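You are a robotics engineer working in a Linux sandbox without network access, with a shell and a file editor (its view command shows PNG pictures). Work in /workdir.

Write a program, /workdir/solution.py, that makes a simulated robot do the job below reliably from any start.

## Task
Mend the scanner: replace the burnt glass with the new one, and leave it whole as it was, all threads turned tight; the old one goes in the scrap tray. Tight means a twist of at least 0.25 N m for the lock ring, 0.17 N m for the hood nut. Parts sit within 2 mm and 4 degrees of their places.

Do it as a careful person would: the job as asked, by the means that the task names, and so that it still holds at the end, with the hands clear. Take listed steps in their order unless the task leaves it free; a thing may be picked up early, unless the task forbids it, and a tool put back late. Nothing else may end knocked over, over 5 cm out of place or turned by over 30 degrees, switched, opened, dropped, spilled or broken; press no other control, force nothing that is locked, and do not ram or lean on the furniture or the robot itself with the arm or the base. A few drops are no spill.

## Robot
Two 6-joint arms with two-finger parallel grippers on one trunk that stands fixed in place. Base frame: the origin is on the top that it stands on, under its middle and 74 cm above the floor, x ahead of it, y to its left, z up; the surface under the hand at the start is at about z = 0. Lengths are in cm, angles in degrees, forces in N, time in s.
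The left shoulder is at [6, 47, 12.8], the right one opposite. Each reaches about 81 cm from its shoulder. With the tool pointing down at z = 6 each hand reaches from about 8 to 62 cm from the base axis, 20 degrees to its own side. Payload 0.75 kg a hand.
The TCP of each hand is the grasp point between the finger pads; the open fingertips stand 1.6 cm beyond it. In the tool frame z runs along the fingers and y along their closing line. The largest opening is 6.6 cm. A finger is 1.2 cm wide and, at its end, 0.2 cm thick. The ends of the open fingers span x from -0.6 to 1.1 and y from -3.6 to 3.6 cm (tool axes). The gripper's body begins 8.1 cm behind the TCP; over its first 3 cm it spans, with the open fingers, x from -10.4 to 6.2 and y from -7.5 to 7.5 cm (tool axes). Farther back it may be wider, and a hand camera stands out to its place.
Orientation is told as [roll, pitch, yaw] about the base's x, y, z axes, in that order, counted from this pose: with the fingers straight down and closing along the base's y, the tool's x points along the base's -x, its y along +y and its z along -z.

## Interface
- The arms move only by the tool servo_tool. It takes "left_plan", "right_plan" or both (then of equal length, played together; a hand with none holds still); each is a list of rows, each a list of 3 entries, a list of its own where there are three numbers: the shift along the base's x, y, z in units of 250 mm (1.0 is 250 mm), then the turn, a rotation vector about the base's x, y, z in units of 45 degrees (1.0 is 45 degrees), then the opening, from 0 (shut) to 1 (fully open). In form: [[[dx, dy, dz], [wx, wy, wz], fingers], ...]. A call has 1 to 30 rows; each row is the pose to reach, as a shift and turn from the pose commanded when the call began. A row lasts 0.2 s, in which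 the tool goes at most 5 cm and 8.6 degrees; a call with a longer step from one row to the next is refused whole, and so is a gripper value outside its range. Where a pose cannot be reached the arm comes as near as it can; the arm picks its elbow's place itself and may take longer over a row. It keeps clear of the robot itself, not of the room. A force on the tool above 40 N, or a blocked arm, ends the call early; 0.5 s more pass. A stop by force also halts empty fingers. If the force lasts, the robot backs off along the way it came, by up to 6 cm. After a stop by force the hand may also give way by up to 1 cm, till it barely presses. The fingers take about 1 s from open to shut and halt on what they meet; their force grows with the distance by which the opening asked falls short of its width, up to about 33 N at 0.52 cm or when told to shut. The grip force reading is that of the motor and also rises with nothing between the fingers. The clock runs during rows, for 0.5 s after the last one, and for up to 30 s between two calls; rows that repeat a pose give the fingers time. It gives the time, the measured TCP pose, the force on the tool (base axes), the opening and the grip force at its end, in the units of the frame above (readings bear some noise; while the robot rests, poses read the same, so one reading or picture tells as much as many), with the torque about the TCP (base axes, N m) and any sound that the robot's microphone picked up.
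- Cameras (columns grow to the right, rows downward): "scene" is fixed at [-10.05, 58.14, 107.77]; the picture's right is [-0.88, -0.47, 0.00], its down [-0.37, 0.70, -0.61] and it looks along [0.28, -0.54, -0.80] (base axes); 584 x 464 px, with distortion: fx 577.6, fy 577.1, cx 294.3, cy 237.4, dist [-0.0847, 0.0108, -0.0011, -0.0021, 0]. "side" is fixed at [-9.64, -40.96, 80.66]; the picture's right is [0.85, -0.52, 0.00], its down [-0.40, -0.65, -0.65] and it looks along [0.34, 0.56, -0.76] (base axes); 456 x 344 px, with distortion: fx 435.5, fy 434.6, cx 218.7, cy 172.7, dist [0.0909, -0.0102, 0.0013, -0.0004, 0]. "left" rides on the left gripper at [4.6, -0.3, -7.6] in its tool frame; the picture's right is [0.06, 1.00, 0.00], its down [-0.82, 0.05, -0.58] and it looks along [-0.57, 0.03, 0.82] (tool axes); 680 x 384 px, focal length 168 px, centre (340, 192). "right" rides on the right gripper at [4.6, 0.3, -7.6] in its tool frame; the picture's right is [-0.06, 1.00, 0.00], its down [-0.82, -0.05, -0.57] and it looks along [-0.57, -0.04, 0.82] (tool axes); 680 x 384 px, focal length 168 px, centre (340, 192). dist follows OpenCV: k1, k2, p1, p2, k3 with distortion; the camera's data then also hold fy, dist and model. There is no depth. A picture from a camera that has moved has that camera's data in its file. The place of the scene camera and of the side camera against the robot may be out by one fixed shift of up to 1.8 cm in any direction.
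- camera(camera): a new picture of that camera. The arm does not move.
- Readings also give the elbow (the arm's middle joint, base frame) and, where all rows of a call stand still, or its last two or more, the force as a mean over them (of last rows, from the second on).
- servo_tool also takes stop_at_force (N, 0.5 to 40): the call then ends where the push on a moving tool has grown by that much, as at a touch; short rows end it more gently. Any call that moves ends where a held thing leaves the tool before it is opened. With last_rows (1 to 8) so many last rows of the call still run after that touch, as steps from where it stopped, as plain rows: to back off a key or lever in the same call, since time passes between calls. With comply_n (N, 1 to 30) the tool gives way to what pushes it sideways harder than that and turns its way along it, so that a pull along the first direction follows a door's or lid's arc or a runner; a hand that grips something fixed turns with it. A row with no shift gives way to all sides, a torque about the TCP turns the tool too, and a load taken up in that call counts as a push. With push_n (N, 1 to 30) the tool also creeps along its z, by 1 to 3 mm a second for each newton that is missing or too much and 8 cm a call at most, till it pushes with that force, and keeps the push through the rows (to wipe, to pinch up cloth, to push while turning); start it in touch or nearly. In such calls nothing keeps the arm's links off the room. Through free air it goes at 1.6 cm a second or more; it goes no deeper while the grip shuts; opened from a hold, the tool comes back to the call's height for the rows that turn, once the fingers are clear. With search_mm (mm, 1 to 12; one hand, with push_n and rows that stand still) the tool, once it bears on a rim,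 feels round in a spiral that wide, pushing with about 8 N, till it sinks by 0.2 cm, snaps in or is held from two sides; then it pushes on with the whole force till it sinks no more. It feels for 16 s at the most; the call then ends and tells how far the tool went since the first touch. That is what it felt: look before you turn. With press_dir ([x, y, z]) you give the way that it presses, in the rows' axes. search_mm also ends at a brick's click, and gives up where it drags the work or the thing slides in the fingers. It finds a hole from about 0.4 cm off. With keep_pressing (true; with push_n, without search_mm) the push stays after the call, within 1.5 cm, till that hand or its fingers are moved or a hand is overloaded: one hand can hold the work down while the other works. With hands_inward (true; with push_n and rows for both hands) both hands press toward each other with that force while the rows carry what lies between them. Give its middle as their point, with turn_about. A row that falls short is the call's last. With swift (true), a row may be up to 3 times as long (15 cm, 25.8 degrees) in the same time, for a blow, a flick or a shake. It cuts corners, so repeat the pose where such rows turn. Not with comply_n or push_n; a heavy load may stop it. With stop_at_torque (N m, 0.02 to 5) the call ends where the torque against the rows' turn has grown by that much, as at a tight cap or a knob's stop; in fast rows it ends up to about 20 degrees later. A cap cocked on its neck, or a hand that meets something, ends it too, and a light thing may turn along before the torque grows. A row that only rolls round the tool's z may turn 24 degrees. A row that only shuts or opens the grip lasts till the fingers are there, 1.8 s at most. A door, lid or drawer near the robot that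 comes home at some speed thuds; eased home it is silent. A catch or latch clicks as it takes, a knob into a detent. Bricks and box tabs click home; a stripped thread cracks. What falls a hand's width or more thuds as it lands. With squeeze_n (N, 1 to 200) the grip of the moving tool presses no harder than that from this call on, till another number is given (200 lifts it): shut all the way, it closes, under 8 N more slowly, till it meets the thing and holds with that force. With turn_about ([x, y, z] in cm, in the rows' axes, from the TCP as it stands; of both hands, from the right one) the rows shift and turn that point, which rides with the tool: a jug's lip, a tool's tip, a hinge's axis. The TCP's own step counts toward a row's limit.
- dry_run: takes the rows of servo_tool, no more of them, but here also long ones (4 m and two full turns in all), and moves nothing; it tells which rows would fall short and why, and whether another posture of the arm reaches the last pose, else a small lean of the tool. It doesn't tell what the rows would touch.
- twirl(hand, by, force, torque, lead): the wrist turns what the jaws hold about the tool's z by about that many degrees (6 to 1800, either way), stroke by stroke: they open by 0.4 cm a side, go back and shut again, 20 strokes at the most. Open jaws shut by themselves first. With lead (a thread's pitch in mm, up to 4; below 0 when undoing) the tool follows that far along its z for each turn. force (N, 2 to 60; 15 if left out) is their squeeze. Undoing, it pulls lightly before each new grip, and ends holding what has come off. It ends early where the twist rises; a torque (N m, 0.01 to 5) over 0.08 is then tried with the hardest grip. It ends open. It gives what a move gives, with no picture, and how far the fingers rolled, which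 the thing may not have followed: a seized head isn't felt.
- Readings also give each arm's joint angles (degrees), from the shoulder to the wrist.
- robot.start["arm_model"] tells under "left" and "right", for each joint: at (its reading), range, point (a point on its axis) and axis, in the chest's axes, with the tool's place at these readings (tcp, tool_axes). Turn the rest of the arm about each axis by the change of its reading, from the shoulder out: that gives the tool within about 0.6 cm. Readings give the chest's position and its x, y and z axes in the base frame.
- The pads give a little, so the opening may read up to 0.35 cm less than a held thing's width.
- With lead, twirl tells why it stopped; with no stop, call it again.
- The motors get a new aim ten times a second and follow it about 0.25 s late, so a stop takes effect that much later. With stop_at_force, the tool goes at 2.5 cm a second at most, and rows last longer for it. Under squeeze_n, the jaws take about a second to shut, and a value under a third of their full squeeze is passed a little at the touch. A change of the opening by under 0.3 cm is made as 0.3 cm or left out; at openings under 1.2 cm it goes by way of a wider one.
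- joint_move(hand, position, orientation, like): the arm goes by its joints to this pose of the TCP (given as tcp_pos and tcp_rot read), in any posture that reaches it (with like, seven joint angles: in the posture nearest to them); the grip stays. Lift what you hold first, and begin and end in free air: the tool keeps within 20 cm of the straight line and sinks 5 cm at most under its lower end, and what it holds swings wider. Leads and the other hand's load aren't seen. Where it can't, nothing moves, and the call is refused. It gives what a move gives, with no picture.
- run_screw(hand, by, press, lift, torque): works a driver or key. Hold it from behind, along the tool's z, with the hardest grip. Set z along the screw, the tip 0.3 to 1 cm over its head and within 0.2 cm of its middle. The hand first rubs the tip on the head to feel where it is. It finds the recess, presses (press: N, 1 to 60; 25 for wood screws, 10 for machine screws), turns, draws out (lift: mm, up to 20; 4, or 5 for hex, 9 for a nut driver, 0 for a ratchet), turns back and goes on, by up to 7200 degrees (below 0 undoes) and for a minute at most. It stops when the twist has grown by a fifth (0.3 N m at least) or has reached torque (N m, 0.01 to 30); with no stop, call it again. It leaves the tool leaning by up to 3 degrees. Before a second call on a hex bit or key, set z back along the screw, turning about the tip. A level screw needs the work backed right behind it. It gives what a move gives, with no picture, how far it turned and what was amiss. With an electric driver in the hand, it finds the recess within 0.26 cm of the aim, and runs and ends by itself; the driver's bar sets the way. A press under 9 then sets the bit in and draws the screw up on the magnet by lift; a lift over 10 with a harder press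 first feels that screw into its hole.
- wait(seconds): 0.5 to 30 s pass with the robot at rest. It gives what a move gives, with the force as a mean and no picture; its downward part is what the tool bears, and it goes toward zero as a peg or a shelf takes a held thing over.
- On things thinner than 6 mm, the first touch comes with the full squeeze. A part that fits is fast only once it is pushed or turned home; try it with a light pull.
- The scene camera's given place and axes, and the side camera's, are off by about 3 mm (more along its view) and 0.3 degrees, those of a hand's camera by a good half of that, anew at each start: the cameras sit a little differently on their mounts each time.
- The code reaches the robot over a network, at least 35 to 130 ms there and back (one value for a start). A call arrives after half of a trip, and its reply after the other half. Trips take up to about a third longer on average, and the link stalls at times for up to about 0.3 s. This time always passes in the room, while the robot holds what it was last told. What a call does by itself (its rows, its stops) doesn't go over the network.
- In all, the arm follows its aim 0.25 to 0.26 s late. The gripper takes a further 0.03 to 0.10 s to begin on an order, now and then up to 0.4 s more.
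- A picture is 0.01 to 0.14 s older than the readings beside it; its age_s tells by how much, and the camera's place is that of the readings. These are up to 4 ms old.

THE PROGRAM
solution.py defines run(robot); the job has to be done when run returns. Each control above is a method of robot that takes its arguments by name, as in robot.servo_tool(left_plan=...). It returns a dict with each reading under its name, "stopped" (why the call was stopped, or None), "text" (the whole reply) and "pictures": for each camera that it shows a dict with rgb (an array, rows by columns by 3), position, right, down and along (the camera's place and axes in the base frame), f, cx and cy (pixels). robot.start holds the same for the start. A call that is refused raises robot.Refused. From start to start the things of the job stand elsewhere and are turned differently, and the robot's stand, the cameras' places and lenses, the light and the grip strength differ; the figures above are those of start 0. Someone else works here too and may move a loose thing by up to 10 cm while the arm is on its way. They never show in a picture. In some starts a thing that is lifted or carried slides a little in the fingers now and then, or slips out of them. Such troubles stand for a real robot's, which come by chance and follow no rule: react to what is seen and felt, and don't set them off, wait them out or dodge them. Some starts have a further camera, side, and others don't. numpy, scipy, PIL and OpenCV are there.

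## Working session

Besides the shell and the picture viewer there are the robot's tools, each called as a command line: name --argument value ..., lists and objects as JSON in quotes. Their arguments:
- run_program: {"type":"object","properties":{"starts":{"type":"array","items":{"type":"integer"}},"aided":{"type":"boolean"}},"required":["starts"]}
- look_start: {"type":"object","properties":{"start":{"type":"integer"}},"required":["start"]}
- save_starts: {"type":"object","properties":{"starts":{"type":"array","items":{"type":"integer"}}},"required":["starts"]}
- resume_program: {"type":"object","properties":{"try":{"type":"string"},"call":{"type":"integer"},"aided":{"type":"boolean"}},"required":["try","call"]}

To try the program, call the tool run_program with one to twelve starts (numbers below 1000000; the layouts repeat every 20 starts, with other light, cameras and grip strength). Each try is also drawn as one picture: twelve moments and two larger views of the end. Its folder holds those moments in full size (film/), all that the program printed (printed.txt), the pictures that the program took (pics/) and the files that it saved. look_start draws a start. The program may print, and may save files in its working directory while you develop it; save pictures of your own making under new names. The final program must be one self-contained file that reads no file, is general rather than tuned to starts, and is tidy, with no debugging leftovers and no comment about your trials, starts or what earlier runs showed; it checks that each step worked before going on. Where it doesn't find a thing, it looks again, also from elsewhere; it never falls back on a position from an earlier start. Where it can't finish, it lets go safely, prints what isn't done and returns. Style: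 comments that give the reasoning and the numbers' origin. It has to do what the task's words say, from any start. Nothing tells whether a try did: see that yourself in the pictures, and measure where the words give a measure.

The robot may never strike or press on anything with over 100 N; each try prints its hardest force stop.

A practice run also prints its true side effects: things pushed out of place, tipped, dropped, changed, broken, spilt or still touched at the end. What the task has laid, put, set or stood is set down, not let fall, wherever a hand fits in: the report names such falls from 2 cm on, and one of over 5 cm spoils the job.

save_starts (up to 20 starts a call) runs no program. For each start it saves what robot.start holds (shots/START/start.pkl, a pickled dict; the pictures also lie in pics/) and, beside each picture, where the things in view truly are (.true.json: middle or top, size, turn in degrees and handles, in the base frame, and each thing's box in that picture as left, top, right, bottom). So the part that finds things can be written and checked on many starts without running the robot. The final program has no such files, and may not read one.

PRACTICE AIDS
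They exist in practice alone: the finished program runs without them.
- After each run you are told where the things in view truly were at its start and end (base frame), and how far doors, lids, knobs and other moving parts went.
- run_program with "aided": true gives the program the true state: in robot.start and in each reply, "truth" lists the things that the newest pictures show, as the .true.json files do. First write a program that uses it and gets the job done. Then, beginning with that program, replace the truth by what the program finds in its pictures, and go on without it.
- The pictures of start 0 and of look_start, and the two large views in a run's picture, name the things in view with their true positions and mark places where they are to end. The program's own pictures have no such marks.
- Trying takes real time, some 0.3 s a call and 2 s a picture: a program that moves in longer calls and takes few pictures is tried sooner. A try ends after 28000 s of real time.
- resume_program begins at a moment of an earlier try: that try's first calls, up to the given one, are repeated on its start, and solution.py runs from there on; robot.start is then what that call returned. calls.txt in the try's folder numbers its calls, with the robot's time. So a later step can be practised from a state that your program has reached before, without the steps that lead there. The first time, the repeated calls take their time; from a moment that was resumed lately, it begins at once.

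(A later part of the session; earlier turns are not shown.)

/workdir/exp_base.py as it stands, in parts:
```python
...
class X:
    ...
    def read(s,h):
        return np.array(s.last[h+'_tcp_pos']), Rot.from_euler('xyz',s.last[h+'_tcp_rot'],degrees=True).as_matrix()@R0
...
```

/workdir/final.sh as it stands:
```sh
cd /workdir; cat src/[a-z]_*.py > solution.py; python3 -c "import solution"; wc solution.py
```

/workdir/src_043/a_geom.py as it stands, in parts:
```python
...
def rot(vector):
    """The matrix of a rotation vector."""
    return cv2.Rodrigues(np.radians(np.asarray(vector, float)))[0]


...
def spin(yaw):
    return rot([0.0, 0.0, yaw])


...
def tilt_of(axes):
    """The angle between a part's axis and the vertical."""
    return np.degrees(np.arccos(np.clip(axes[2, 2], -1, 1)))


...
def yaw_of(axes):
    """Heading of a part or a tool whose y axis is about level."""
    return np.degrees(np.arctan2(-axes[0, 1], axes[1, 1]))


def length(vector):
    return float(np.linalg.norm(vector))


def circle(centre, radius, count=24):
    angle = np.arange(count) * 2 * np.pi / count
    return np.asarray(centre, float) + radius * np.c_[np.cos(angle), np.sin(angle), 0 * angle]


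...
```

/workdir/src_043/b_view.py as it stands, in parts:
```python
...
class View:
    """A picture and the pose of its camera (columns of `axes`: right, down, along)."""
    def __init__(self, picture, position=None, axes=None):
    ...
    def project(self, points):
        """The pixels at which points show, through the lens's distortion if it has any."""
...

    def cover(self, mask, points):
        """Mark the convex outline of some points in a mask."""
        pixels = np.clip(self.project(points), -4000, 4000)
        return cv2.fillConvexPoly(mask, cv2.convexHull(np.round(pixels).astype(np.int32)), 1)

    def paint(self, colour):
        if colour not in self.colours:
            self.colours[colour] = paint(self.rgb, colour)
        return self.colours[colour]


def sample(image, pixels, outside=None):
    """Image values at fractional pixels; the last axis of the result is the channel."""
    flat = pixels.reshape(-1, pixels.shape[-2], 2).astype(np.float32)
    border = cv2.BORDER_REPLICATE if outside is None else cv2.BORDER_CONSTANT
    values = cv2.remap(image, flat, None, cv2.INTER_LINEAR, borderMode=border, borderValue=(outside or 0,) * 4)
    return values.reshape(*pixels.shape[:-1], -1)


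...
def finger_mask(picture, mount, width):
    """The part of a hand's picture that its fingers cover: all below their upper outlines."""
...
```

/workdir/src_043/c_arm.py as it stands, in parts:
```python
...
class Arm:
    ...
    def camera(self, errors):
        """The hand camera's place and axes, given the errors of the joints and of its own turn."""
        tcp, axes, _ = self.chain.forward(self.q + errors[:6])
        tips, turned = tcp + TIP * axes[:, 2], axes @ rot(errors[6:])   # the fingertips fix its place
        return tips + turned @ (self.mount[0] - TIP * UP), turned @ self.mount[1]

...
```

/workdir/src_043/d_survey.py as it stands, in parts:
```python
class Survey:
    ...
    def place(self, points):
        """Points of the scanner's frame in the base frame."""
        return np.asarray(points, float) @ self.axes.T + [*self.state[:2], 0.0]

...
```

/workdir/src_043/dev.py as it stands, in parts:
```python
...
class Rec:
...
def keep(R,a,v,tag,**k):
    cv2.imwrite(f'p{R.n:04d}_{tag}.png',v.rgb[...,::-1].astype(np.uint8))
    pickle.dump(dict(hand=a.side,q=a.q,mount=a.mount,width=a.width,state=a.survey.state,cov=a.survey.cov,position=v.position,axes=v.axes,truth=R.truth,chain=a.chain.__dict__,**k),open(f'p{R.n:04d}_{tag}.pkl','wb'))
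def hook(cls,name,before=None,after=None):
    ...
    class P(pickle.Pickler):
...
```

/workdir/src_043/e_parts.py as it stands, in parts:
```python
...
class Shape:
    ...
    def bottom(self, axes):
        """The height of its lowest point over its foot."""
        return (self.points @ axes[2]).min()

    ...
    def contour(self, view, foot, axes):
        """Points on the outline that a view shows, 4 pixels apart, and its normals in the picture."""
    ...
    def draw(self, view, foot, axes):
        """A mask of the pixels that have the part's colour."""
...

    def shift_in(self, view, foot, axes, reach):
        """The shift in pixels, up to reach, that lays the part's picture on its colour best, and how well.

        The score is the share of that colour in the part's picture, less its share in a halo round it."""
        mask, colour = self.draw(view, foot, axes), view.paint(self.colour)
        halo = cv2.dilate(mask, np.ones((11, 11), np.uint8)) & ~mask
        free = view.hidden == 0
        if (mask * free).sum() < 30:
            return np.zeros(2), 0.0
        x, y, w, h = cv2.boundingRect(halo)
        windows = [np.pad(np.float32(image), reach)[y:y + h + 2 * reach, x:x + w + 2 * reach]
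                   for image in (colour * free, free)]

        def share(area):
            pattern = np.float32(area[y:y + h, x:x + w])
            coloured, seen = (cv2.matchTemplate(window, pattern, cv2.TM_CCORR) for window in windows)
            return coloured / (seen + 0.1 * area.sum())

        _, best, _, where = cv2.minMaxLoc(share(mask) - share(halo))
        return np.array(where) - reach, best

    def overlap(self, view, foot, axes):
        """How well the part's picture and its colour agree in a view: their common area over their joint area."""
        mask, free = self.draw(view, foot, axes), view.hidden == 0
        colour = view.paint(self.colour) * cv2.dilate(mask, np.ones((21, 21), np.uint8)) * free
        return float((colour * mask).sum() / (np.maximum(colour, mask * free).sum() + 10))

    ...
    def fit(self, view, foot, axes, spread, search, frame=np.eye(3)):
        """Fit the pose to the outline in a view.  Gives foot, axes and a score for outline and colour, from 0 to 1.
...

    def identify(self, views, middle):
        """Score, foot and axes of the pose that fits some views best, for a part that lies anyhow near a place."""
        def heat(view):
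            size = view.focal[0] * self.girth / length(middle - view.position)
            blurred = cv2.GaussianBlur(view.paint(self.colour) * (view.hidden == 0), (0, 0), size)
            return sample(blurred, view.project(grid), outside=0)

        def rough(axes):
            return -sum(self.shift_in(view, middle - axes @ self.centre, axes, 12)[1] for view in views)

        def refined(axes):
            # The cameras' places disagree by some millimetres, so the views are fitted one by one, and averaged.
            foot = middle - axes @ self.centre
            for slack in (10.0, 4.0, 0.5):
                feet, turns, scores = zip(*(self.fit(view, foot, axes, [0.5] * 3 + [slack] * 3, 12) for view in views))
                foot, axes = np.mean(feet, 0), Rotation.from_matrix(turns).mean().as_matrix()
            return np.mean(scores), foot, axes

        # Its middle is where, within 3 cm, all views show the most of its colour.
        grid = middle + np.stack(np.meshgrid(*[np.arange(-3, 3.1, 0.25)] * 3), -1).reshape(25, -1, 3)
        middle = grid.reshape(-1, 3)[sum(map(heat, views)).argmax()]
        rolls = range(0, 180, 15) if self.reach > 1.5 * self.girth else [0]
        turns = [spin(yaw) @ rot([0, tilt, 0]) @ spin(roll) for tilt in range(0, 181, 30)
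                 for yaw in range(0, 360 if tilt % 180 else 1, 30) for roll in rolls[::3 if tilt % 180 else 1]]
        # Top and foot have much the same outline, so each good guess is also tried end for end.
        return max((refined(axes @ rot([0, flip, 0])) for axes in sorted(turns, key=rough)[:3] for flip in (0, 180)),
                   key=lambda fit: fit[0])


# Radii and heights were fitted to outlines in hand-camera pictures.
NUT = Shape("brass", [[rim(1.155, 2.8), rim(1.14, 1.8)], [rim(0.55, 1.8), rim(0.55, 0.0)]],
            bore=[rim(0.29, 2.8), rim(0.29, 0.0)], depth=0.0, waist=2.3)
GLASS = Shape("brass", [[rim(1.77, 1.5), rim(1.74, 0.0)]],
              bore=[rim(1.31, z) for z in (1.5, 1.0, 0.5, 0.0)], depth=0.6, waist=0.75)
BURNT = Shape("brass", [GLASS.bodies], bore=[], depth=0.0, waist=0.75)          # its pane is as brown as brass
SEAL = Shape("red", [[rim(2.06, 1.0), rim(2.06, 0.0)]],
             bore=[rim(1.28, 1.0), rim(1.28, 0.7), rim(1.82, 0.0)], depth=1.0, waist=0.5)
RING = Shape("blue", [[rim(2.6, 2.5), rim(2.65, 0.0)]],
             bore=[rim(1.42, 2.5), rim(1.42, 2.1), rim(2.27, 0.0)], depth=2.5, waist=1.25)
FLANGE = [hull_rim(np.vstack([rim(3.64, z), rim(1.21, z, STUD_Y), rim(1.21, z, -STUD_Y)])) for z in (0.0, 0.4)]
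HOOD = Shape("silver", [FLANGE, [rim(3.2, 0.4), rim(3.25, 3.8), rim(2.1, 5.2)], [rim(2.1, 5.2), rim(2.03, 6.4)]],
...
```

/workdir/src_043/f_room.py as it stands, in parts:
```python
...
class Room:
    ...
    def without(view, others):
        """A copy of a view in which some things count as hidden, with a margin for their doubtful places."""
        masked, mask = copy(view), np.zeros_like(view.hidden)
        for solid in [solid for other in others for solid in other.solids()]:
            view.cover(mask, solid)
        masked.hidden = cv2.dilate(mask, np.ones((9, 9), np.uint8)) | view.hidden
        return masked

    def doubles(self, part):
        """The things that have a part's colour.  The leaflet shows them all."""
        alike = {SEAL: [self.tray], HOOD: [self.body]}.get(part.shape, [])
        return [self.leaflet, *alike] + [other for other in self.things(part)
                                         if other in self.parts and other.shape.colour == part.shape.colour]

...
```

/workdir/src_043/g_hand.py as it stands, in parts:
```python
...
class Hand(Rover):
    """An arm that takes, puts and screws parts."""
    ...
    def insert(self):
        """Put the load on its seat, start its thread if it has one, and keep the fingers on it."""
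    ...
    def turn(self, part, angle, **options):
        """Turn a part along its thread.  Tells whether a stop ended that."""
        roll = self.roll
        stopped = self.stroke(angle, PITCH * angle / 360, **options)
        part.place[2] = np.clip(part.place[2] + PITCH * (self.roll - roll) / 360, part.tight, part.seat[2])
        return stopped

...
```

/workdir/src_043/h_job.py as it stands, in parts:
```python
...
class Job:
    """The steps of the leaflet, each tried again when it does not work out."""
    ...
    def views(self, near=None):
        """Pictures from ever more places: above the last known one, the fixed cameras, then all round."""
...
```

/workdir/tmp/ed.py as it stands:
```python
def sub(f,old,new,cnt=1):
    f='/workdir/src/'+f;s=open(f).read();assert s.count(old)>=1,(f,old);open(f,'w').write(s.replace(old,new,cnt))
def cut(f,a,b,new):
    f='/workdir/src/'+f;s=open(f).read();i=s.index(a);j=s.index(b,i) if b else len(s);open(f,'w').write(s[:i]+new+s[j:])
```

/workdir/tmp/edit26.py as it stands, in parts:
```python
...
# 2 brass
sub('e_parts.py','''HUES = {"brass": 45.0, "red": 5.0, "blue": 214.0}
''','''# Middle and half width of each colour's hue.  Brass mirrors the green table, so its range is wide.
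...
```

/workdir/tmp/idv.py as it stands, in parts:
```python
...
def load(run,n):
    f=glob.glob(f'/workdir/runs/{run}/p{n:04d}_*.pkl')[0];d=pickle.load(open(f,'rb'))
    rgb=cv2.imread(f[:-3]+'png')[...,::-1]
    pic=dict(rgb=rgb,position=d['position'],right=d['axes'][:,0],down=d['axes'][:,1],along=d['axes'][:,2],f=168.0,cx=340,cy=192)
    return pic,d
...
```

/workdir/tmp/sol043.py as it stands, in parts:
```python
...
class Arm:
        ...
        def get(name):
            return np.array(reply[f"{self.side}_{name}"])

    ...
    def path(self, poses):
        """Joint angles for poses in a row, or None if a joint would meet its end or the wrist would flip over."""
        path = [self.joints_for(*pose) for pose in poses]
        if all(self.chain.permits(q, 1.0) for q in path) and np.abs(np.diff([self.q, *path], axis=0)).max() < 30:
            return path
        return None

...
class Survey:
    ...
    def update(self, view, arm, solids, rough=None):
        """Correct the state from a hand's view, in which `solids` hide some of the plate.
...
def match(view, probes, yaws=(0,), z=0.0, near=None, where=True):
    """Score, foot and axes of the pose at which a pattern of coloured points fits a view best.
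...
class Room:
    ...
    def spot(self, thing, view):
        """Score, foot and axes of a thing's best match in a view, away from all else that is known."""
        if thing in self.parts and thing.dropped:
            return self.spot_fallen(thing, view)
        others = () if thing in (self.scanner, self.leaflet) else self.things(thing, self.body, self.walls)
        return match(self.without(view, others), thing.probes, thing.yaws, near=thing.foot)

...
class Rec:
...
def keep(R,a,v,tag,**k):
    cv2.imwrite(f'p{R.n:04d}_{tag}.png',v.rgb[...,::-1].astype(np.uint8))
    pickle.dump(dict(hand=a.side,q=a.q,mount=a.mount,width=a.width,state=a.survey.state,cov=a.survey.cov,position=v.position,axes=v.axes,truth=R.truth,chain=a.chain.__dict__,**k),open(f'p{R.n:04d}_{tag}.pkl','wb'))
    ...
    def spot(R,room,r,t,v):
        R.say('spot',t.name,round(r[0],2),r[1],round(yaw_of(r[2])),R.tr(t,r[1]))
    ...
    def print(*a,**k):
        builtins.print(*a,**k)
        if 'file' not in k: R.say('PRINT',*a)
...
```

```bash
cd /workdir/tmp && cat > mkid.py <<'EOF'
"""dataset of close looks: raw pictures, camera poses, masks"""
import re,glob,os,pickle,sys,numpy as np,cv2
import sol043 as S
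sys.modules['solution']=S
NAME={'hood nut':'NUT','seal ring':'SEAL','lock ring':'RING','new glass':'GLASS','hood':'HOOD','burnt glass':'BURNT'}
class U(pickle.Unpickler):
    def persistent_load(s,p): return None
out=[]
old=pickle.load(open('ID.pkl','rb')) if len(sys.argv)>1 else []
for f in sorted(glob.glob('/workdir/runs/%s*/log.txt'%(sys.argv[1] if len(sys.argv)>1 else '0[234]'))):
    run=os.path.dirname(f);L=open(f).read().split('\n');cur=None;spot={}
    for l in L:
        m=re.match(r'(\d+) +spot (.*?) [-\d.]+ \[(.*?)\]',l)
        if m: spot[m.group(2)]=np.array(m.group(3).split(),float)
        m=re.match(r'(\d+) +examine [lr] (.*) t=',l)
        if m: cur=dict(run=os.path.basename(run),name=m.group(2),ns=[],spot=spot.get(m.group(2)));spot.pop(m.group(2),0)
        if cur is None: continue
        m=re.match(r'(\d+) +see ',l)
        if m: cur['ns'].append(int(m.group(1)))
        m=re.match(r'\d+ +identify (\S+)',l)
        if m: cur['score']=float(m.group(1))
        m=re.match(r'(\d+) +examined \[(.*?)\] \[(.*?)\] (\S+) (\S+) TRUE \[(.*?)\] tilt (\S+) yaw (\S+)',l)
        if m:
            g=m.groups();cur.update(n=int(g[0]),got=np.array(g[1].split(),float),axis=np.array(g[2].split(),float),mid=np.array(g[5].split(),float),tilt=float(g[6]),yaw=float(g[7]))
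            cur['views']=[]
            cks=[c for c in sorted(glob.glob(run+'/ck*.pkl')) if int(os.path.basename(c)[2:6])<=cur['n']]
            cur['ck']=U(open(cks[-1],'rb')).load() if cks and not cks[-1].endswith('_0.pkl') else None
            if cur['ck']: cur['ck']=dict(things=cur['ck']['things'],state=cur['ck']['survey']['state'])
            for n in cur['ns']:
                p=glob.glob(f'{run}/p{n:04d}_*.pkl')[0];d=pickle.load(open(p,'rb'))
                raw=f'{run}/pics/{n:03d}_{d["hand"]}.png';rgb=cv2.imread(raw if os.path.exists(raw) else p[:-3]+'png')[...,::-1]
                cur['views'].append(dict(rgb=rgb,position=d['position'],axes=d['axes'],mount=d['mount'],width=d['width'],raw=os.path.exists(raw)))
            cur['shape']=NAME[cur['name']];out.append(cur);cur=None
seen=set();keep=[]
for c in old+out:
    key=(c['run'][4:],c['shape'],tuple(c['mid'].round(0)),c['tilt'])
    if key in seen and c['shape']!='HOOD': continue
    seen.add(key);keep.append(c)
pickle.dump(keep,open('ID.pkl','wb'));print(len(keep),sum(c['shape']=='HOOD' for c in keep),sum(all(v['raw'] for v in c['views']) for c in keep),sum(c['ck'] is not None for c in keep))
EOF
python3 mkid.py; python3 - <<'EOF'
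import pickle,cv2,numpy as np
C=pickle.load(open('/workdir/tmp/ID.pkl','rb'))
c=[c for c in C if c['run']=='043_start131'][0]
a=cv2.imread('/workdir/runs/043_start131/p%04d_see.png'%c['ns'][0])[...,::-1].astype(float)
print(np.corrcoef(a.ravel(),c['views'][0]['rgb'].astype(float).ravel())[0,1])
for c in C:
    if c['spot'] is not None: print(c['run'],c['shape'],(c['mid']-c['spot']).round(1),end=' | ')
EOF
```

```text
85 19 0 59
1.0
025_start13 HOOD [-0.4 -3.6  3.2] | 025_start13 HOOD [ 0.8 -2.2  3.2] | 025_start15 HOOD [ 0.1 -3.2  3.2] | 025_start3 HOOD [ 1.5 -1.2  2.7] | 025_start3 NUT [-0.9 -0.4  1.2] | 025_start8 HOOD [ 2.9 -1.9  3.2] | 025_start8 NUT [0.3 0.2 1.4] | 027_start13 RING [-0.8  0.8  1.9] | 027_start3 SEAL [-0.8  0.2  0.5] | 027_start60 NUT [-1.   0.4  1. ] | 027_start61 NUT [0.7 0.6 1. ] | 027_start67 RING [0.1 0.1 1.3] | 027_start69 BURNT [-0.5 -0.1  0.8] | 027_start8 NUT [ 0.9 -0.4  1.4] | 030_start76 NUT [-1.   0.5  1.4] | 030_start76 NUT [-1.2  0.1  1.4] | 030_start79 NUT [0.  0.9 1.4] | 030_start79 NUT [-0.1  0.9  1.2] | 032_start80 HOOD [-0.5  0.1  3.2] | 032_start83 HOOD [-0.6 -0.2  3.2] | 032_start84 SEAL [-0.8  0.1  0.5] | 032_start84 HOOD [-0.4  0.5  3.2] | 039_start120 NUT [-0.3 -0.2  1.2] | 039_start120 NUT [-1.2  1.8  1.9] | 041_start103 NUT [0.4 0.1 1.2] | 041_start92 GLASS [ -8.2 -25.8   8.1] | 041_start96 NUT [-1.1  0.1  1.4] | 041_start96 NUT [-1.1 -0.1  1.4] | 041_start97 SEAL [-1.   0.4  0.5] | 041_start98 NUT [-0.6  0.7  1.4] | 041_start98 NUT [0.4 0.6 1.4] | 041_start98 NUT [0.1 0.8 1.4] | 042_start111 SEAL [0.8 0.2 0.5] | 042_start125 HOOD [1.  0.6 3.2] | 043_start108 GLASS [ -0.2 -15.9   8.1] | 043_start128 HOOD [-0.8  1.2  3.3] | 043_start128 HOOD [-0.8  0.9  3.3] | 043_start128 HOOD [-0.   0.4  3.3] | 043_start128 HOOD [-0.5  0.4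  3.3] | 043_start128 HOOD [-0.8  0.2  3.3] | 043_start128 HOOD [-0.3  0.9  3.3] | 043_start131 HOOD [-0.4  0.6  4. ] | 043_start131 HOOD [-1.2 -0.7  4. ] | 043_start131 BURNT [0.3 0.1 0.8] | 043_start134 NUT [1.  0.5 1.4] | 043_start134 NUT [ 0.9 -0.2  1.2] | 043_start134 NUT [0.9 0.1 1. ] | 043_start135 RING [-0.6 -0.2  1.3] | 
```

```bash
cd /workdir/runs/043_start131 && ls pics/*.png | xargs -n1 basename | tr '\n' ' ' | cut -c1-1500; echo; grep camera calls.txt | awk '{print $1}' | tr '\n' ' ' | cut -c1-700; echo; ls p0*.png | tr '\n' ' ' | cut -c1-900
```

```text
000_left.png 000_right.png 000_scene.png 000_side.png 001_left.png 003_right.png 008_scene.png 009_scene.png 010_side.png 013_left.png 016_left.png 019_left.png 074_left.png 083_left.png 092_left.png 098_left.png 152_left.png 162_left.png 171_left.png 178_left.png 185_left.png 190_scene.png 191_scene.png 196_left.png 200_left.png 203_left.png 206_left.png 210_left.png 211_scene.png 212_scene.png 219_left.png 220_scene.png 221_scene.png 223_left.png 224_scene.png 225_scene.png 228_scene.png 233_left.png 235_left.png 238_left.png 244_left.png 246_left.png 254_scene.png 255_scene.png 262_left.png 264_left.png 268_scene.png 269_scene.png 276_left.png 278_left.png 282_scene.png 283_scene.png 290_left.png 292_left.png 298_left.png 305_left.png 314_left.png 321_left.png 354_left.png 363_left.png 373_left.png 379_left.png 384_left.png 390_left.png 398_left.png 403_left.png 407_left.png 412_left.png 422_left.png 431_right.png 435_right.png 440_right.png 441_scene.png 442_scene.png 447_right.png 456_right.png 459_right.png 462_right.png 467_right.png 469_right.png 473_right.png 478_right.png 488_right.png 493_right.png 496_right.png 500_right.png 503_right.png 505_right.png 514_right.png 521_left.png 523_left.png 528_left.png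 532_left.png 538_left.png 544_left.png 547_left.png 553_left.png 555_left.png 561_left.png 568_left.png 571_left.png 575_left.png 578_left.png 586_left.png 588_left.png 592_left.png 599_left.png 604_left.png 610_left.png 616_left.png 654_left.png 656_left.png 666_

1 3 7 8 9 11 13 15 56 64 72 77 123 131 140 146 152 157 158 163 167 169 172 175 176 177 184 185 186 188 189 190 193 198 200 203 208 210 218 219 226 228 232 233 240 242 246 247 254 256 262 268 277 283 314 323 332 338 343 348 356 361 365 370 379 388 392 396 397 398 403 412 415 418 423 425 429 433 443 448 451 455 458 460 468 475 477 482 486 492 497 500 506 508 514 521 524 528 531 538 540 544 551 556 562 567 604 606 615 620 623 634 643 646 647 648 656 658 661 666 668 672 673 680 684 688 689 697 700 706 707 715 718 724 725 732 735 739 740 747 750 757 758 766 770 772 773 

p0013_see.png p0015_see.png p0056_hoodnut.png p0064_hoodnut.png p0072_see.png p0077_see.png p0123_hoodnut.png p0131_hoodnut.png p0140_see.png p0146_see.png p0152_hood.png p0158_scene.png p0163_see.png p0167_see.png p0169_see.png p0172_see.png p0175_see.png p0177_scene.png p0184_see.png p0186_scene.png p0188_see.png p0190_scene.png p0198_see.png p0200_see.png p0203_see.png p0208_see.png p0210_see.png p0219_scene.png p0226_see.png p0228_see.png p0233_scene.png p0240_see.png p0242_see.png p0247_scene.png p0254_see.png p0256_see.png p0262_hood.png p0268_hood.png p0277_see.png p0283_see.png p0314_lockring.png p0323_lockring.png p0332_see.png p0338_see.png p0343_sealring.png p0348_sealring.png p0356_see.png p0361_see.png p0365_burntglass.png p0370_burntglass.png p0379_see.png p0392_see.png p0396_see.png p0398_scene.png p0403_see.png p0412_see.png p0415_see.png p0418_see.png p0423_see.png p0425
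```

```bash
cd /workdir/tmp && python3 - <<'EOF'
from ed import *
sub('dev.py',"v.rgb[...,::-1].astype(np.uint8))\n    pickle","np.clip(v.rgb[...,::-1],0,255).astype(np.uint8))\n    pickle")
s=open('mkid.py').read()
s=s.replace("""raw=f'{run}/pics/{n:03d}_{d["hand"]}.png';""","""raw=rawof(run,n) if '/043_' in run else '/nil';""")
s=s.replace("out=[]\n","""def rawof(run,n):
    calls=[int(l.split()[0]) for l in open(run+'/calls.txt') if l.split()[-1]=='camera']
    pics=[p for p in sorted(glob.glob(run+'/pics/*.png'),key=lambda p:int(os.path.basename(p).split('_')[0])) if '/000_' not in p]
    assert len(calls)==len(pics),(len(calls),len(pics))
    return pics[calls.index(n)]
out=[]
""")
open('mkid.py','w').write(s)
EOF
python3 mkid.py
```

```text
85 19 20 59
```

```bash
cd /workdir/tmp && python3 - <<'EOF'
from ed import *
sub('b_view.py','''    def paint(self, colour):
        if colour''','''    def shrunk(self, factor):
        small = copy(self)
        small.rgb = cv2.resize(self.rgb, None, fx=1 / factor, fy=1 / factor, interpolation=cv2.INTER_AREA)
        small.hidden = cv2.resize(self.hidden, None, fx=1 / factor, fy=1 / factor, interpolation=cv2.INTER_AREA)
        small.focal, small.centre, small.colours = self.focal / factor, (self.centre + 0.5) / factor - 0.5, {}
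        return small

    def paint(self, colour):
        if colour''')
cut('e_parts.py','    def shift_in(','    def overlap(','''    def shifts(self, view, foot, axes, reach):
        """How well the part's picture lies on its colour when shifted, for all shifts of up to `reach` pixels.

        The score is the share of that colour in the part's picture, less its share in a halo round it."""
        mask, colour = self.draw(view, foot, axes), view.paint(self.colour)
        halo = cv2.dilate(mask, np.ones((11, 11), np.uint8)) & ~mask
        free = view.hidden == 0
        if mask.sum() < 30 or not halo.any():
            return np.zeros((2 * reach + 1, 2 * reach + 1), np.float32)
        x, y, w, h = cv2.boundingRect(halo)
        windows = [np.pad(np.float32(image), reach)[y:y + h + 2 * reach, x:x + w + 2 * reach]
                   for image in (colour * free, free)]

        def share(area):
            pattern = np.float32(area[y:y + h, x:x + w])
            coloured, seen = (cv2.matchTemplate(window, pattern, cv2.TM_CCORR) for window in windows)
            return coloured / (seen + 0.1 * pattern.sum())

        return share(mask) - share(halo)

    def shift_in(self, view, foot, axes, reach):
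        """The best of those shifts, and its score."""
        _, best, _, where = cv2.minMaxLoc(self.shifts(view, foot, axes, reach))
        return (np.array(where) - reach) * (best > 0), best

''')
cut('e_parts.py','    def identify(','# Radii and heights were','''    def identify(self, views, middle):
        """Score, foot and axes of the pose that fits some views best, for a part that lies anyhow near a place."""
        def placed(middle, axes, span):
            """Score, middle and axes of the place within a span at which all views agree best with a turn."""
            places, total = middle + span * cube, 0.0
            for view in small:
                reach = int(1.2 * span * view.focal[0] / length(middle - view.position)) + 1
                scores = self.shifts(view, middle - axes @ self.centre, axes, reach)
                total += sample(scores, view.project(places) - view.project(middle) + reach, outside=0)
            return total.max(), places.reshape(-1, 3)[total.argmax()], axes

        def leading(poses, count):
            """The best poses that differ by 25 degrees or more."""
            kept = []
            for pose in sorted(poses, key=lambda pose: -pose[0]):
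                if len(kept) < count and all(pose[2][:, 2] @ other[2][:, 2] < 0.9 for other in kept):
                    kept.append(pose)
            return kept

        def climbed(_, middle, axes):
            for step in (15, 15, 8):
                turns = [axes @ rot(turn) for turn in np.vstack([np.zeros(3), step * units, -step * units])]
                score, middle, axes = max((placed(middle, turn, 1.2) for turn in turns), key=lambda pose: pose[0])
            return score, middle, axes

        def refined(middle, axes):
            # The cameras' places disagree by some millimetres, so the views are fitted one by one, and averaged.
            foot = middle - axes @ self.centre
            for slack in (10.0, 4.0, 0.5):
                feet, turns, scores = zip(*(self.fit(view, foot, axes, [0.5] * 3 + [slack] * 3, 12) for view in views))
                foot, axes = np.mean(feet, 0), Rotation.from_matrix(turns).mean().as_matrix()
            return np.mean(scores), foot, axes

        # The search runs on small pictures, in which the part's radius is about ten pixels.
        small = [view.shrunk(self.girth) for view in views]
        cube = np.stack(np.meshgrid(*[np.linspace(-1, 1, 15)] * 3), -1).reshape(15, -1, 3)
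        eared = self.reach > 1.5 * self.girth
        units, rolls = (np.eye(3), range(0, 180, 30)) if eared else (np.eye(3)[:2], [0])
        poses = [placed(middle, spin(yaw) @ rot([0, tilt, 0]) @ spin(roll), 2.5 + self.girth / 2)
                 for tilt in range(0, 181, 30) for yaw in range(0, 360 if tilt % 180 else 1, 30) for roll in rolls]
        poses = leading([climbed(*pose) for pose in leading(poses, 10)], 3)
        # Top and foot have much the same outline, so each good guess is also tried end for end.
        return max((refined(middle, axes @ rot([0, flip, 0])) for _, middle, axes in poses for flip in (0, 180)),
                   key=lambda fit: fit[0])


''')
EOF
cat > idt.py <<'EOF'
import sys,pickle,time,os;sys.path.insert(0,'/workdir')
os.environ['OMP_NUM_THREADS']='1'
import numpy as np,cv2,importlib
cv2.setNumThreads(1)
S=importlib.import_module(os.environ.get('M','solution'));sys.modules['solution']=S
np.set_printoptions(suppress=True,linewidth=200,precision=2)
C=pickle.load(open('ID.pkl','rb'))
class Rob: start=pickle.load(open('../shots/0/start.pkl','rb'))
def setup(c):
    J=S.Job.__new__(S.Job);S.Hand.__init__=lambda *a:None;S.Job.__init__(J,Rob);views=[]
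    part=[p for p in J.room.parts if p.name==c['name']]
    if c['ck']:
        J.survey.state=c['ck']['state']
        for t,s in zip((J.room.scanner,J.room.tray,J.room.leaflet,*J.room.parts),c['ck']['things']): t.__dict__.update(s)
        part.sort(key=lambda p:S.length(p.foot-c['mid'])-(100 if p.mounted==False and 0 else 0))
    for v in c['views']:
        pic=dict(rgb=v['rgb'],f=168.4,cx=340.,cy=192.);w=S.View(pic,v['position'],v['axes']);w.hidden=S.finger_mask(pic,v['mount'],v['width'])
        if c['ck']: w=J.room.without(w,[t for t in J.room.doubles(part[0]) if t.foot is not None and not(t in J.room.parts and c['shape']=='NUT' and S.length(t.foot-c['mid'])<4)])
        views.append(w)
    return J,part[0],views
def one(a):
    k,seed=a;c=C[k];J,part,views=setup(c);sh=part.shape;rng=np.random.default_rng(k*100+seed)
    mid=c['mid']+rng.normal(0,1,3)*[1,1,.5]*(1.6 if c['shape']=='HOOD' else .8)
    if seed==0 and c['spot'] is not None and S.length(c['spot']+sh.centre-c['mid'])<6: mid=c['spot']+sh.centre
    t=time.time();s,f,A=sh.identify(views,mid);m=f+A[:,2]*sh.height/2;tl=S.tilt_of(A)
    dt=abs(tl-c['tilt'])
    if sh in(S.GLASS,S.BURNT): dt=min(dt,abs(180-tl-c['tilt']))
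    bad=dt>12 or S.length(m-c['mid'])>1.6
    return f"{'BAD' if bad else '   '} {k} {c['run']} {c['shape']} old {c.get('score')} new {s:.2f} err {m-c['mid']} tilt {tl:.0f}/{c['tilt']:.0f} yaw {S.yaw_of(A):.0f}/{c['yaw']:.0f} {time.time()-t:.1f}s"
if __name__=='__main__':
    from multiprocessing import Pool
    sel=sys.argv[1];n=int(sys.argv[2])
    with Pool(2) as P:
        for r in P.imap(one,[(k,s) for k,c in enumerate(C) if sel=='all' or (c['shape']=='HOOD')==(sel=='HOOD') for s in range(n)]): print(r,flush=True)
EOF
cd .. && ./final.sh && cd tmp && time python3 idt.py HOOD 2
```

```text
  2132  13969 111101 solution.py
    21 025_start13 HOOD old 0.84 new 0.84 err [ 0.05 -0.38 -0.07] tilt 1/0 yaw 1/-89 5.7s
    21 025_start13 HOOD old 0.84 new 0.84 err [ 0.06 -0.37 -0.07] tilt 1/0 yaw -179/-89 5.7s
BAD 22 025_start13 HOOD old 0.55 new 0.38 err [ 0.21 -0.87 -1.4 ] tilt 11/0 yaw 0/-90 5.0s
    22 025_start13 HOOD old 0.55 new 0.54 err [ 0.   -0.42 -0.01] tilt 1/0 yaw -1/-90 4.8s
    23 025_start15 HOOD old 0.89 new 0.89 err [ 0.6  -0.36 -0.13] tilt 1/0 yaw -1/-90 4.9s
    23 025_start15 HOOD old 0.89 new 0.89 err [ 0.59 -0.36 -0.12] tilt 1/0 yaw -1/-90 5.0s
    24 025_start3 HOOD old 0.88 new 0.89 err [ 0.42  0.03 -0.01] tilt 1/0 yaw -1/-90 5.0s
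    24 025_start3 HOOD old 0.88 new 0.90 err [ 0.42  0.02 -0.02] tilt 1/0 yaw -1/-90 5.3s
    27 025_start8 HOOD old 0.85 new 0.86 err [-0.51 -0.08 -0.22] tilt 1/0 yaw 91/180 6.0s
    27 025_start8 HOOD old 0.85 new 0.86 err [-0.5  -0.09 -0.23] tilt 1/0 yaw -89/180 5.6s
    34 027_start67 HOOD old 0.78 new 0.90 err [-0.07  0.28 -0.12] tilt 0/0 yaw 1/-90 5.8s
    34 027_start67 HOOD old 0.78 new 0.90 err [-0.07  0.28 -0.13] tilt 0/0 yaw 1/-90 7.0s
    46 032_start80 HOOD old 0.73 new 0.88 err [ 0.42 -0.23 -0.03] tilt 0/0 yaw -6/-96 6.0s
    46 032_start80 HOOD old 0.73 new 0.88 err [ 0.42 -0.23 -0.03] tilt 0/0 yaw -6/-96 5.4s
    47 032_start83 HOOD old 0.7 new 0.86 err [ 0.48  0.06 -0.1 ] tilt 0/0 yaw 148/-121 5.2s
    47 032_start83 HOOD old 0.7 new 0.86 err [ 0.48  0.06 -0.1 ] tilt 0/0 yaw 148/-121 5.9s
    49 032_start84 HOOD old 0.84 new 0.88 err [ 0.33 -0.2  -0.01] tilt 1/0 yaw -30/-120 5.5s
    49 032_start84 HOOD old 0.84 new 0.88 err [ 0.33 -0.2  -0.01] tilt 1/0 yaw 150/-120 5.7s
    64 042_start125 HOOD old 0.73 new 0.85 err [-0.69 -0.44 -0.22] tilt 1/0 yaw 136/-135 6.0s
    64 042_start125 HOOD old 0.73 new 0.85 err [-0.69 -0.45 -0.22] tilt 1/0 yaw 136/-135 5.3s
    67 043_start128 HOOD old 0.4 new 0.49 err [-0.23 -0.86 -0.89] tilt 94/90 yaw -2/-103 4.5s
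    67 043_start128 HOOD old 0.4 new 0.48 err [-0.11 -0.54 -0.19] tilt 88/90 yaw -15/-103 5.2s
    69 043_start128 HOOD old 0.42 new 0.46 err [-0.16 -0.78 -0.93] tilt 94/90 yaw -2/-103 4.4s
BAD 69 043_start128 HOOD old 0.42 new 0.46 err [-0.05 -0.72 -0.29] tilt 77/90 yaw 4/-103 5.0s
BAD 70 043_start128 HOOD old 0.4 new 0.42 err [-2.71 -2.57 -1.44] tilt 163/90 yaw -44/-72 4.7s
BAD 70 043_start128 HOOD old 0.4 new 0.44 err [-0.55 -0.3   0.7 ] tilt 139/90 yaw 44/-72 5.3s
BAD 71 043_start128 HOOD old 0.37 new 0.43 err [-2.78 -2.27 -1.67] tilt 148/90 yaw -62/-72 5.0s
    71 043_start128 HOOD old 0.37 new 0.41 err [-1.    0.29  0.61] tilt 93/90 yaw -73/-72 4.9s
    72 043_start128 HOOD old 0.42 new 0.50 err [-0.05 -0.93 -0.88] tilt 94/90 yaw 29/-72 5.1s
BAD 72 043_start128 HOOD old 0.42 new 0.44 err [-2.6  -2.95 -1.54] tilt 155/90 yaw -44/-72 5.1s
    73 043_start128 HOOD old 0.68 new 0.49 err [-0.18 -0.31 -0.06] tilt 81/90 yaw -154/-72 5.6s
    73 043_start128 HOOD old 0.68 new 0.71 err [-0.14 -0.36 -0.27] tilt 89/90 yaw -160/-72 5.5s
    74 043_start131 HOOD old 0.45 new 0.82 err [-1.14  0.05 -0.01] tilt 41/41 yaw 180/-90 5.5s
    74 043_start131 HOOD old 0.45 new 0.82 err [-1.13  0.05 -0.01] tilt 41/41 yaw 180/-90 5.6s
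    75 043_start131 HOOD old 0.31 new 0.61 err [-1.1   0.1  -0.01] tilt 42/41 yaw -180/-90 5.0s
    75 043_start131 HOOD old 0.31 new 0.61 err [-1.1   0.1  -0.01] tilt 42/41 yaw -180/-90 5.6s
    77 043_start131 HOOD old 0.38 new 0.62 err [-0.63  0.08 -0.04] tilt 0/0 yaw 0/-90 5.4s
    77 043_start131 HOOD old 0.38 new 0.61 err [-0.65  0.11  0.04] tilt 1/0 yaw -0/-90 5.2s
real	1m44.653s
user	3m10.723s
sys	0m0.425s
```

```bash
cd /workdir/tmp && cat > idp.py <<'EOF'
from idt import *
rows=[]
for k in map(int,sys.argv[1:]):
    c=C[k];J,part,views=setup(c);sh=part.shape;s,f,A=sh.identify(views,c['mid']);row=[]
    for v in views+[views[-1]]*(3-len(views)):
        im=np.clip(v.rgb*1.5,0,255);im[v.hidden>0]=im[v.hidden>0]*.6+[90,0,0];im=im.astype(np.uint8)
        p=np.round(v.project(c['mid'])).astype(int);h=105
        im=np.pad(im,((300,300),(300,300),(0,0)))[p[1]+300-75:p[1]+300+75,p[0]+300-h:p[0]+300+h];im=cv2.resize(im,None,fx=2,fy=2)
        F,B,sc=sh.fit(v,f,A,[.5]*3+[.5]*3,12)
        for q in v.project(sh.contour(v,F,B)[0]@B.T+F): cv2.circle(im,tuple(np.round((q-p+[h,75])*2).astype(int).tolist()),1,(0,255,255),-1)
        cv2.putText(im,f'{k} {s:.2f} {sc:.2f} {sh.overlap(v,F,B):.2f}',(3,14),0,.5,(255,255,0));row.append(im)
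    rows.append(np.hstack(row))
cv2.imwrite('idv.png',np.vstack(rows)[...,::-1])
EOF
python3 idp.py 22 67 70 73 77
```

```text
(no output)
```

View /workdir/tmp/idv.png

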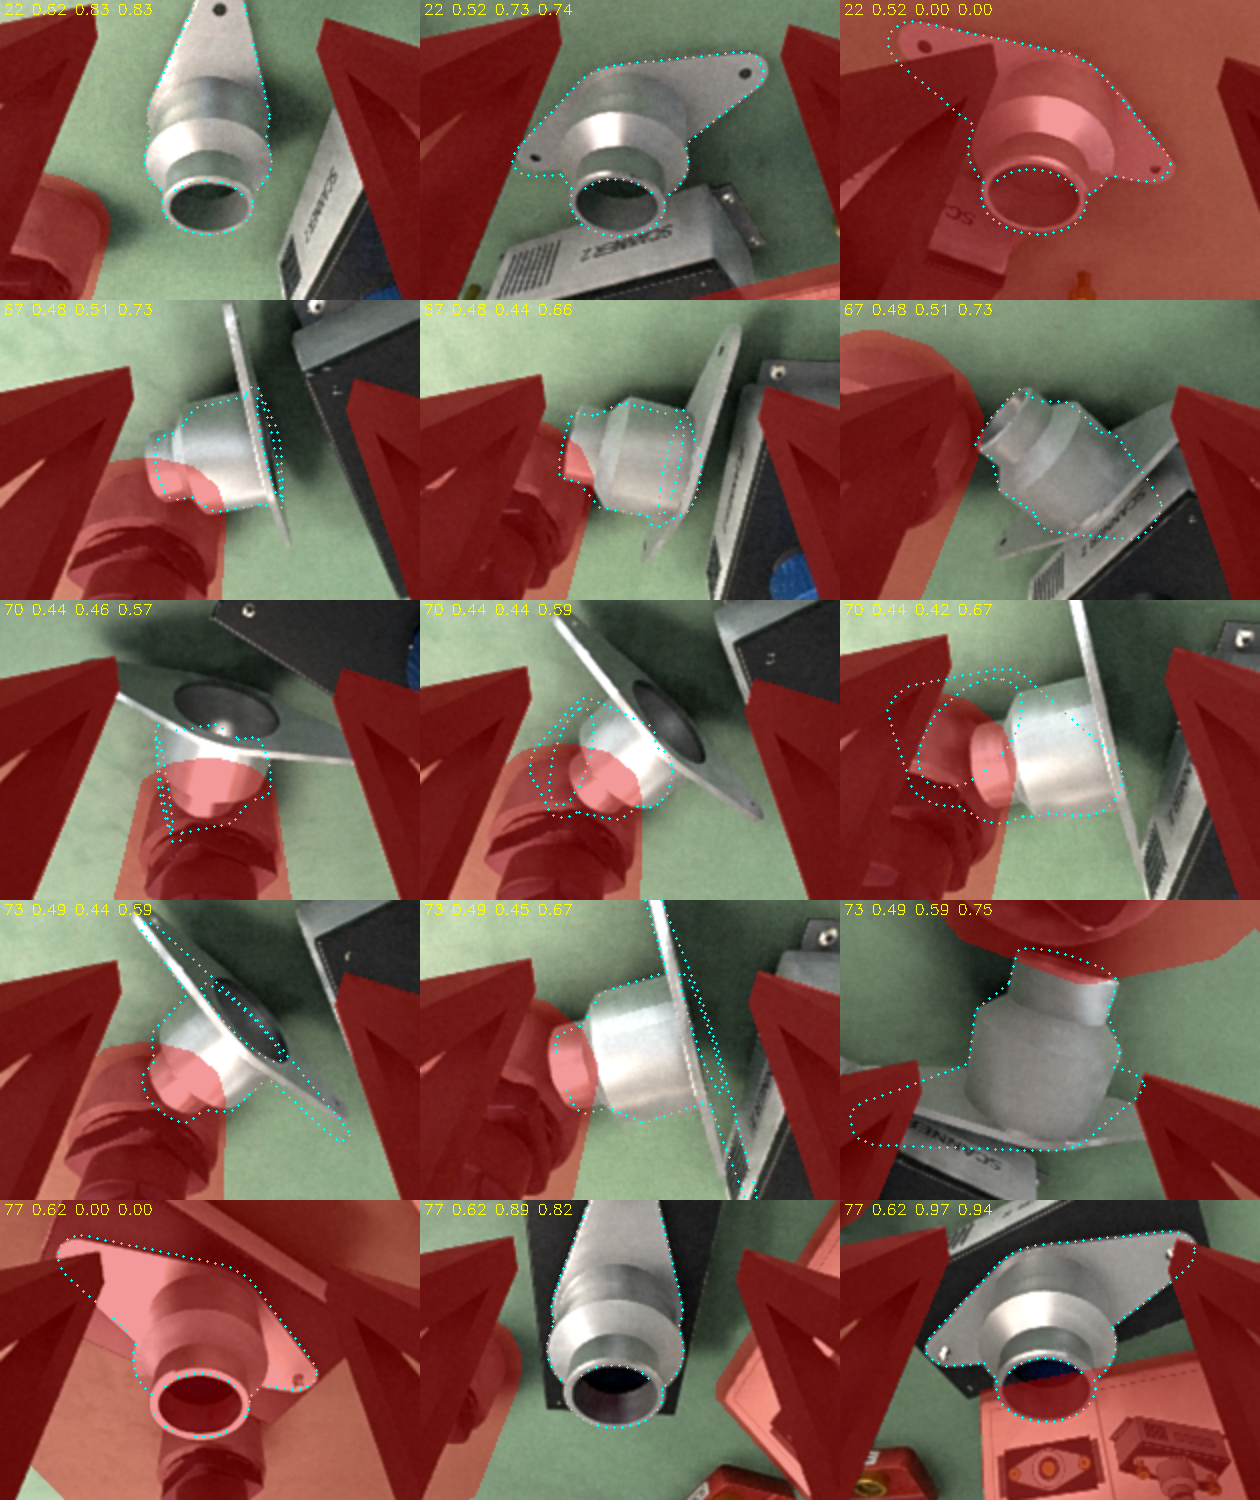

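```bash
cd /workdir/tmp && python3 - <<'EOF'
from ed import *
cut('b_view.py','    def cover(','    def shrunk(','''    def cover(self, mask, points):
        """Mark the convex outline of some points in a mask, cut off 2 cm in front of the camera."""
        depth = (points - self.position) @ self.axes[:, 2] - 2.0
        front = depth > 0
        if not front.any():
            return mask
        share = (depth[front, None] / (depth[front, None] - depth[~front]))[..., None]
        cuts = points[front, None] + share * (points[~front] - points[front, None])
        pixels = np.clip(self.project(np.vstack([points[front], cuts.reshape(-1, 3)])), -9000, 9000)
        return cv2.fillConvexPoly(mask, cv2.convexHull(np.round(pixels).astype(np.int32)), 1)

''')
sub('e_parts.py','''            places, total = middle + span * cube, 0.0
''','''            places, total = middle + span * cube, 0.0
            places[..., 2] = np.maximum(places[..., 2], (axes @ self.centre)[2] - self.bottom(axes) - 0.5)
''')
EOF
cd .. && ./final.sh && cd tmp && time python3 idt.py HOOD 2
```

```text
  2139  14033 111600 solution.py
    21 025_start13 HOOD old 0.84 new 0.84 err [ 0.06 -0.38 -0.07] tilt 1/0 yaw -179/-89 5.0s
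    21 025_start13 HOOD old 0.84 new 0.84 err [ 0.05 -0.38 -0.07] tilt 1/0 yaw 1/-89 5.3s
    22 025_start13 HOOD old 0.55 new 0.84 err [ 0.   -0.38 -0.04] tilt 1/0 yaw -1/-90 5.4s
    22 025_start13 HOOD old 0.55 new 0.84 err [ 0.   -0.38 -0.05] tilt 1/0 yaw -1/-90 5.3s
    23 025_start15 HOOD old 0.89 new 0.89 err [ 0.59 -0.36 -0.13] tilt 1/0 yaw -1/-90 5.4s
    23 025_start15 HOOD old 0.89 new 0.88 err [ 0.6  -0.36 -0.13] tilt 1/0 yaw 179/-90 5.2s
    24 025_start3 HOOD old 0.88 new 0.89 err [ 0.42  0.03 -0.01] tilt 1/0 yaw -1/-90 6.2s
    24 025_start3 HOOD old 0.88 new 0.90 err [ 0.42  0.02 -0.02] tilt 1/0 yaw -1/-90 5.9s
    27 025_start8 HOOD old 0.85 new 0.86 err [-0.51 -0.08 -0.22] tilt 1/0 yaw 91/180 5.9s
    27 025_start8 HOOD old 0.85 new 0.86 err [-0.5  -0.08 -0.22] tilt 1/0 yaw 91/180 7.1s
    34 027_start67 HOOD old 0.78 new 0.90 err [-0.07  0.28 -0.12] tilt 0/0 yaw 1/-90 5.3s
    34 027_start67 HOOD old 0.78 new 0.90 err [-0.07  0.28 -0.13] tilt 0/0 yaw 1/-90 6.5s
    46 032_start80 HOOD old 0.73 new 0.88 err [ 0.42 -0.23 -0.03] tilt 0/0 yaw 174/-96 6.3s
    46 032_start80 HOOD old 0.73 new 0.88 err [ 0.42 -0.23 -0.03] tilt 0/0 yaw 174/-96 7.1s
    47 032_start83 HOOD old 0.7 new 0.86 err [ 0.48  0.06 -0.1 ] tilt 0/0 yaw 148/-121 5.6s
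    47 032_start83 HOOD old 0.7 new 0.85 err [ 0.48  0.05 -0.09] tilt 0/0 yaw -32/-121 6.3s
    49 032_start84 HOOD old 0.84 new 0.88 err [ 0.33 -0.2  -0.01] tilt 1/0 yaw 150/-120 6.1s
    49 032_start84 HOOD old 0.84 new 0.88 err [ 0.33 -0.2  -0.01] tilt 1/0 yaw -30/-120 5.4s
    64 042_start125 HOOD old 0.73 new 0.85 err [-0.69 -0.44 -0.22] tilt 1/0 yaw 136/-135 5.5s
    64 042_start125 HOOD old 0.73 new 0.85 err [-0.69 -0.45 -0.22] tilt 1/0 yaw 136/-135 5.8s
    67 043_start128 HOOD old 0.4 new 0.65 err [-0.16 -0.39 -0.11] tilt 89/90 yaw 168/-103 5.5s
    67 043_start128 HOOD old 0.4 new 0.53 err [-0.17 -0.16  0.21] tilt 89/90 yaw 166/-103 5.6s
    69 043_start128 HOOD old 0.42 new 0.49 err [-0.12  0.39  1.14] tilt 88/90 yaw 169/-103 5.6s
    69 043_start128 HOOD old 0.42 new 0.47 err [0.03 0.05 0.51] tilt 90/90 yaw 170/-103 4.9s
BAD 70 043_start128 HOOD old 0.4 new 0.43 err [-1.78 -1.46 -0.16] tilt 140/90 yaw -52/-72 5.1s
BAD 70 043_start128 HOOD old 0.4 new 0.40 err [-0.58  0.57  1.48] tilt 128/90 yaw 47/-72 5.4s
BAD 71 043_start128 HOOD old 0.37 new 0.45 err [-2.25 -1.38 -0.31] tilt 125/90 yaw -66/-72 5.4s
BAD 71 043_start128 HOOD old 0.37 new 0.45 err [-2.21 -1.4  -0.13] tilt 143/90 yaw -56/-72 4.9s
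    72 043_start128 HOOD old 0.42 new 0.39 err [0.46 0.25 0.53] tilt 92/90 yaw -154/-72 5.4s
BAD 72 043_start128 HOOD old 0.42 new 0.38 err [-3.54 -2.49 -0.35] tilt 126/90 yaw -66/-72 5.3s
BAD 73 043_start128 HOOD old 0.68 new 0.44 err [-0.12 -0.29 -0.04] tilt 75/90 yaw -153/-72 6.8s
BAD 73 043_start128 HOOD old 0.68 new 0.46 err [-0.11 -0.22  0.09] tilt 76/90 yaw -153/-72 5.4s
    74 043_start131 HOOD old 0.45 new 0.82 err [-1.14  0.05 -0.01] tilt 41/41 yaw 180/-90 6.1s
    74 043_start131 HOOD old 0.45 new 0.82 err [-1.13  0.05 -0.01] tilt 41/41 yaw 180/-90 5.8s
    75 043_start131 HOOD old 0.31 new 0.81 err [-1.12  0.07 -0.04] tilt 41/41 yaw 180/-90 6.7s
    75 043_start131 HOOD old 0.31 new 0.81 err [-1.12  0.07 -0.04] tilt 41/41 yaw 180/-90 5.7s
    77 043_start131 HOOD old 0.38 new 0.87 err [-0.7   0.07 -0.1 ] tilt 0/0 yaw 0/-90 5.3s
    77 043_start131 HOOD old 0.38 new 0.87 err [-0.7   0.07 -0.1 ] tilt 0/0 yaw 0/-90 5.8s
real	1m50.219s
user	3m23.907s
sys	0m0.321s
```

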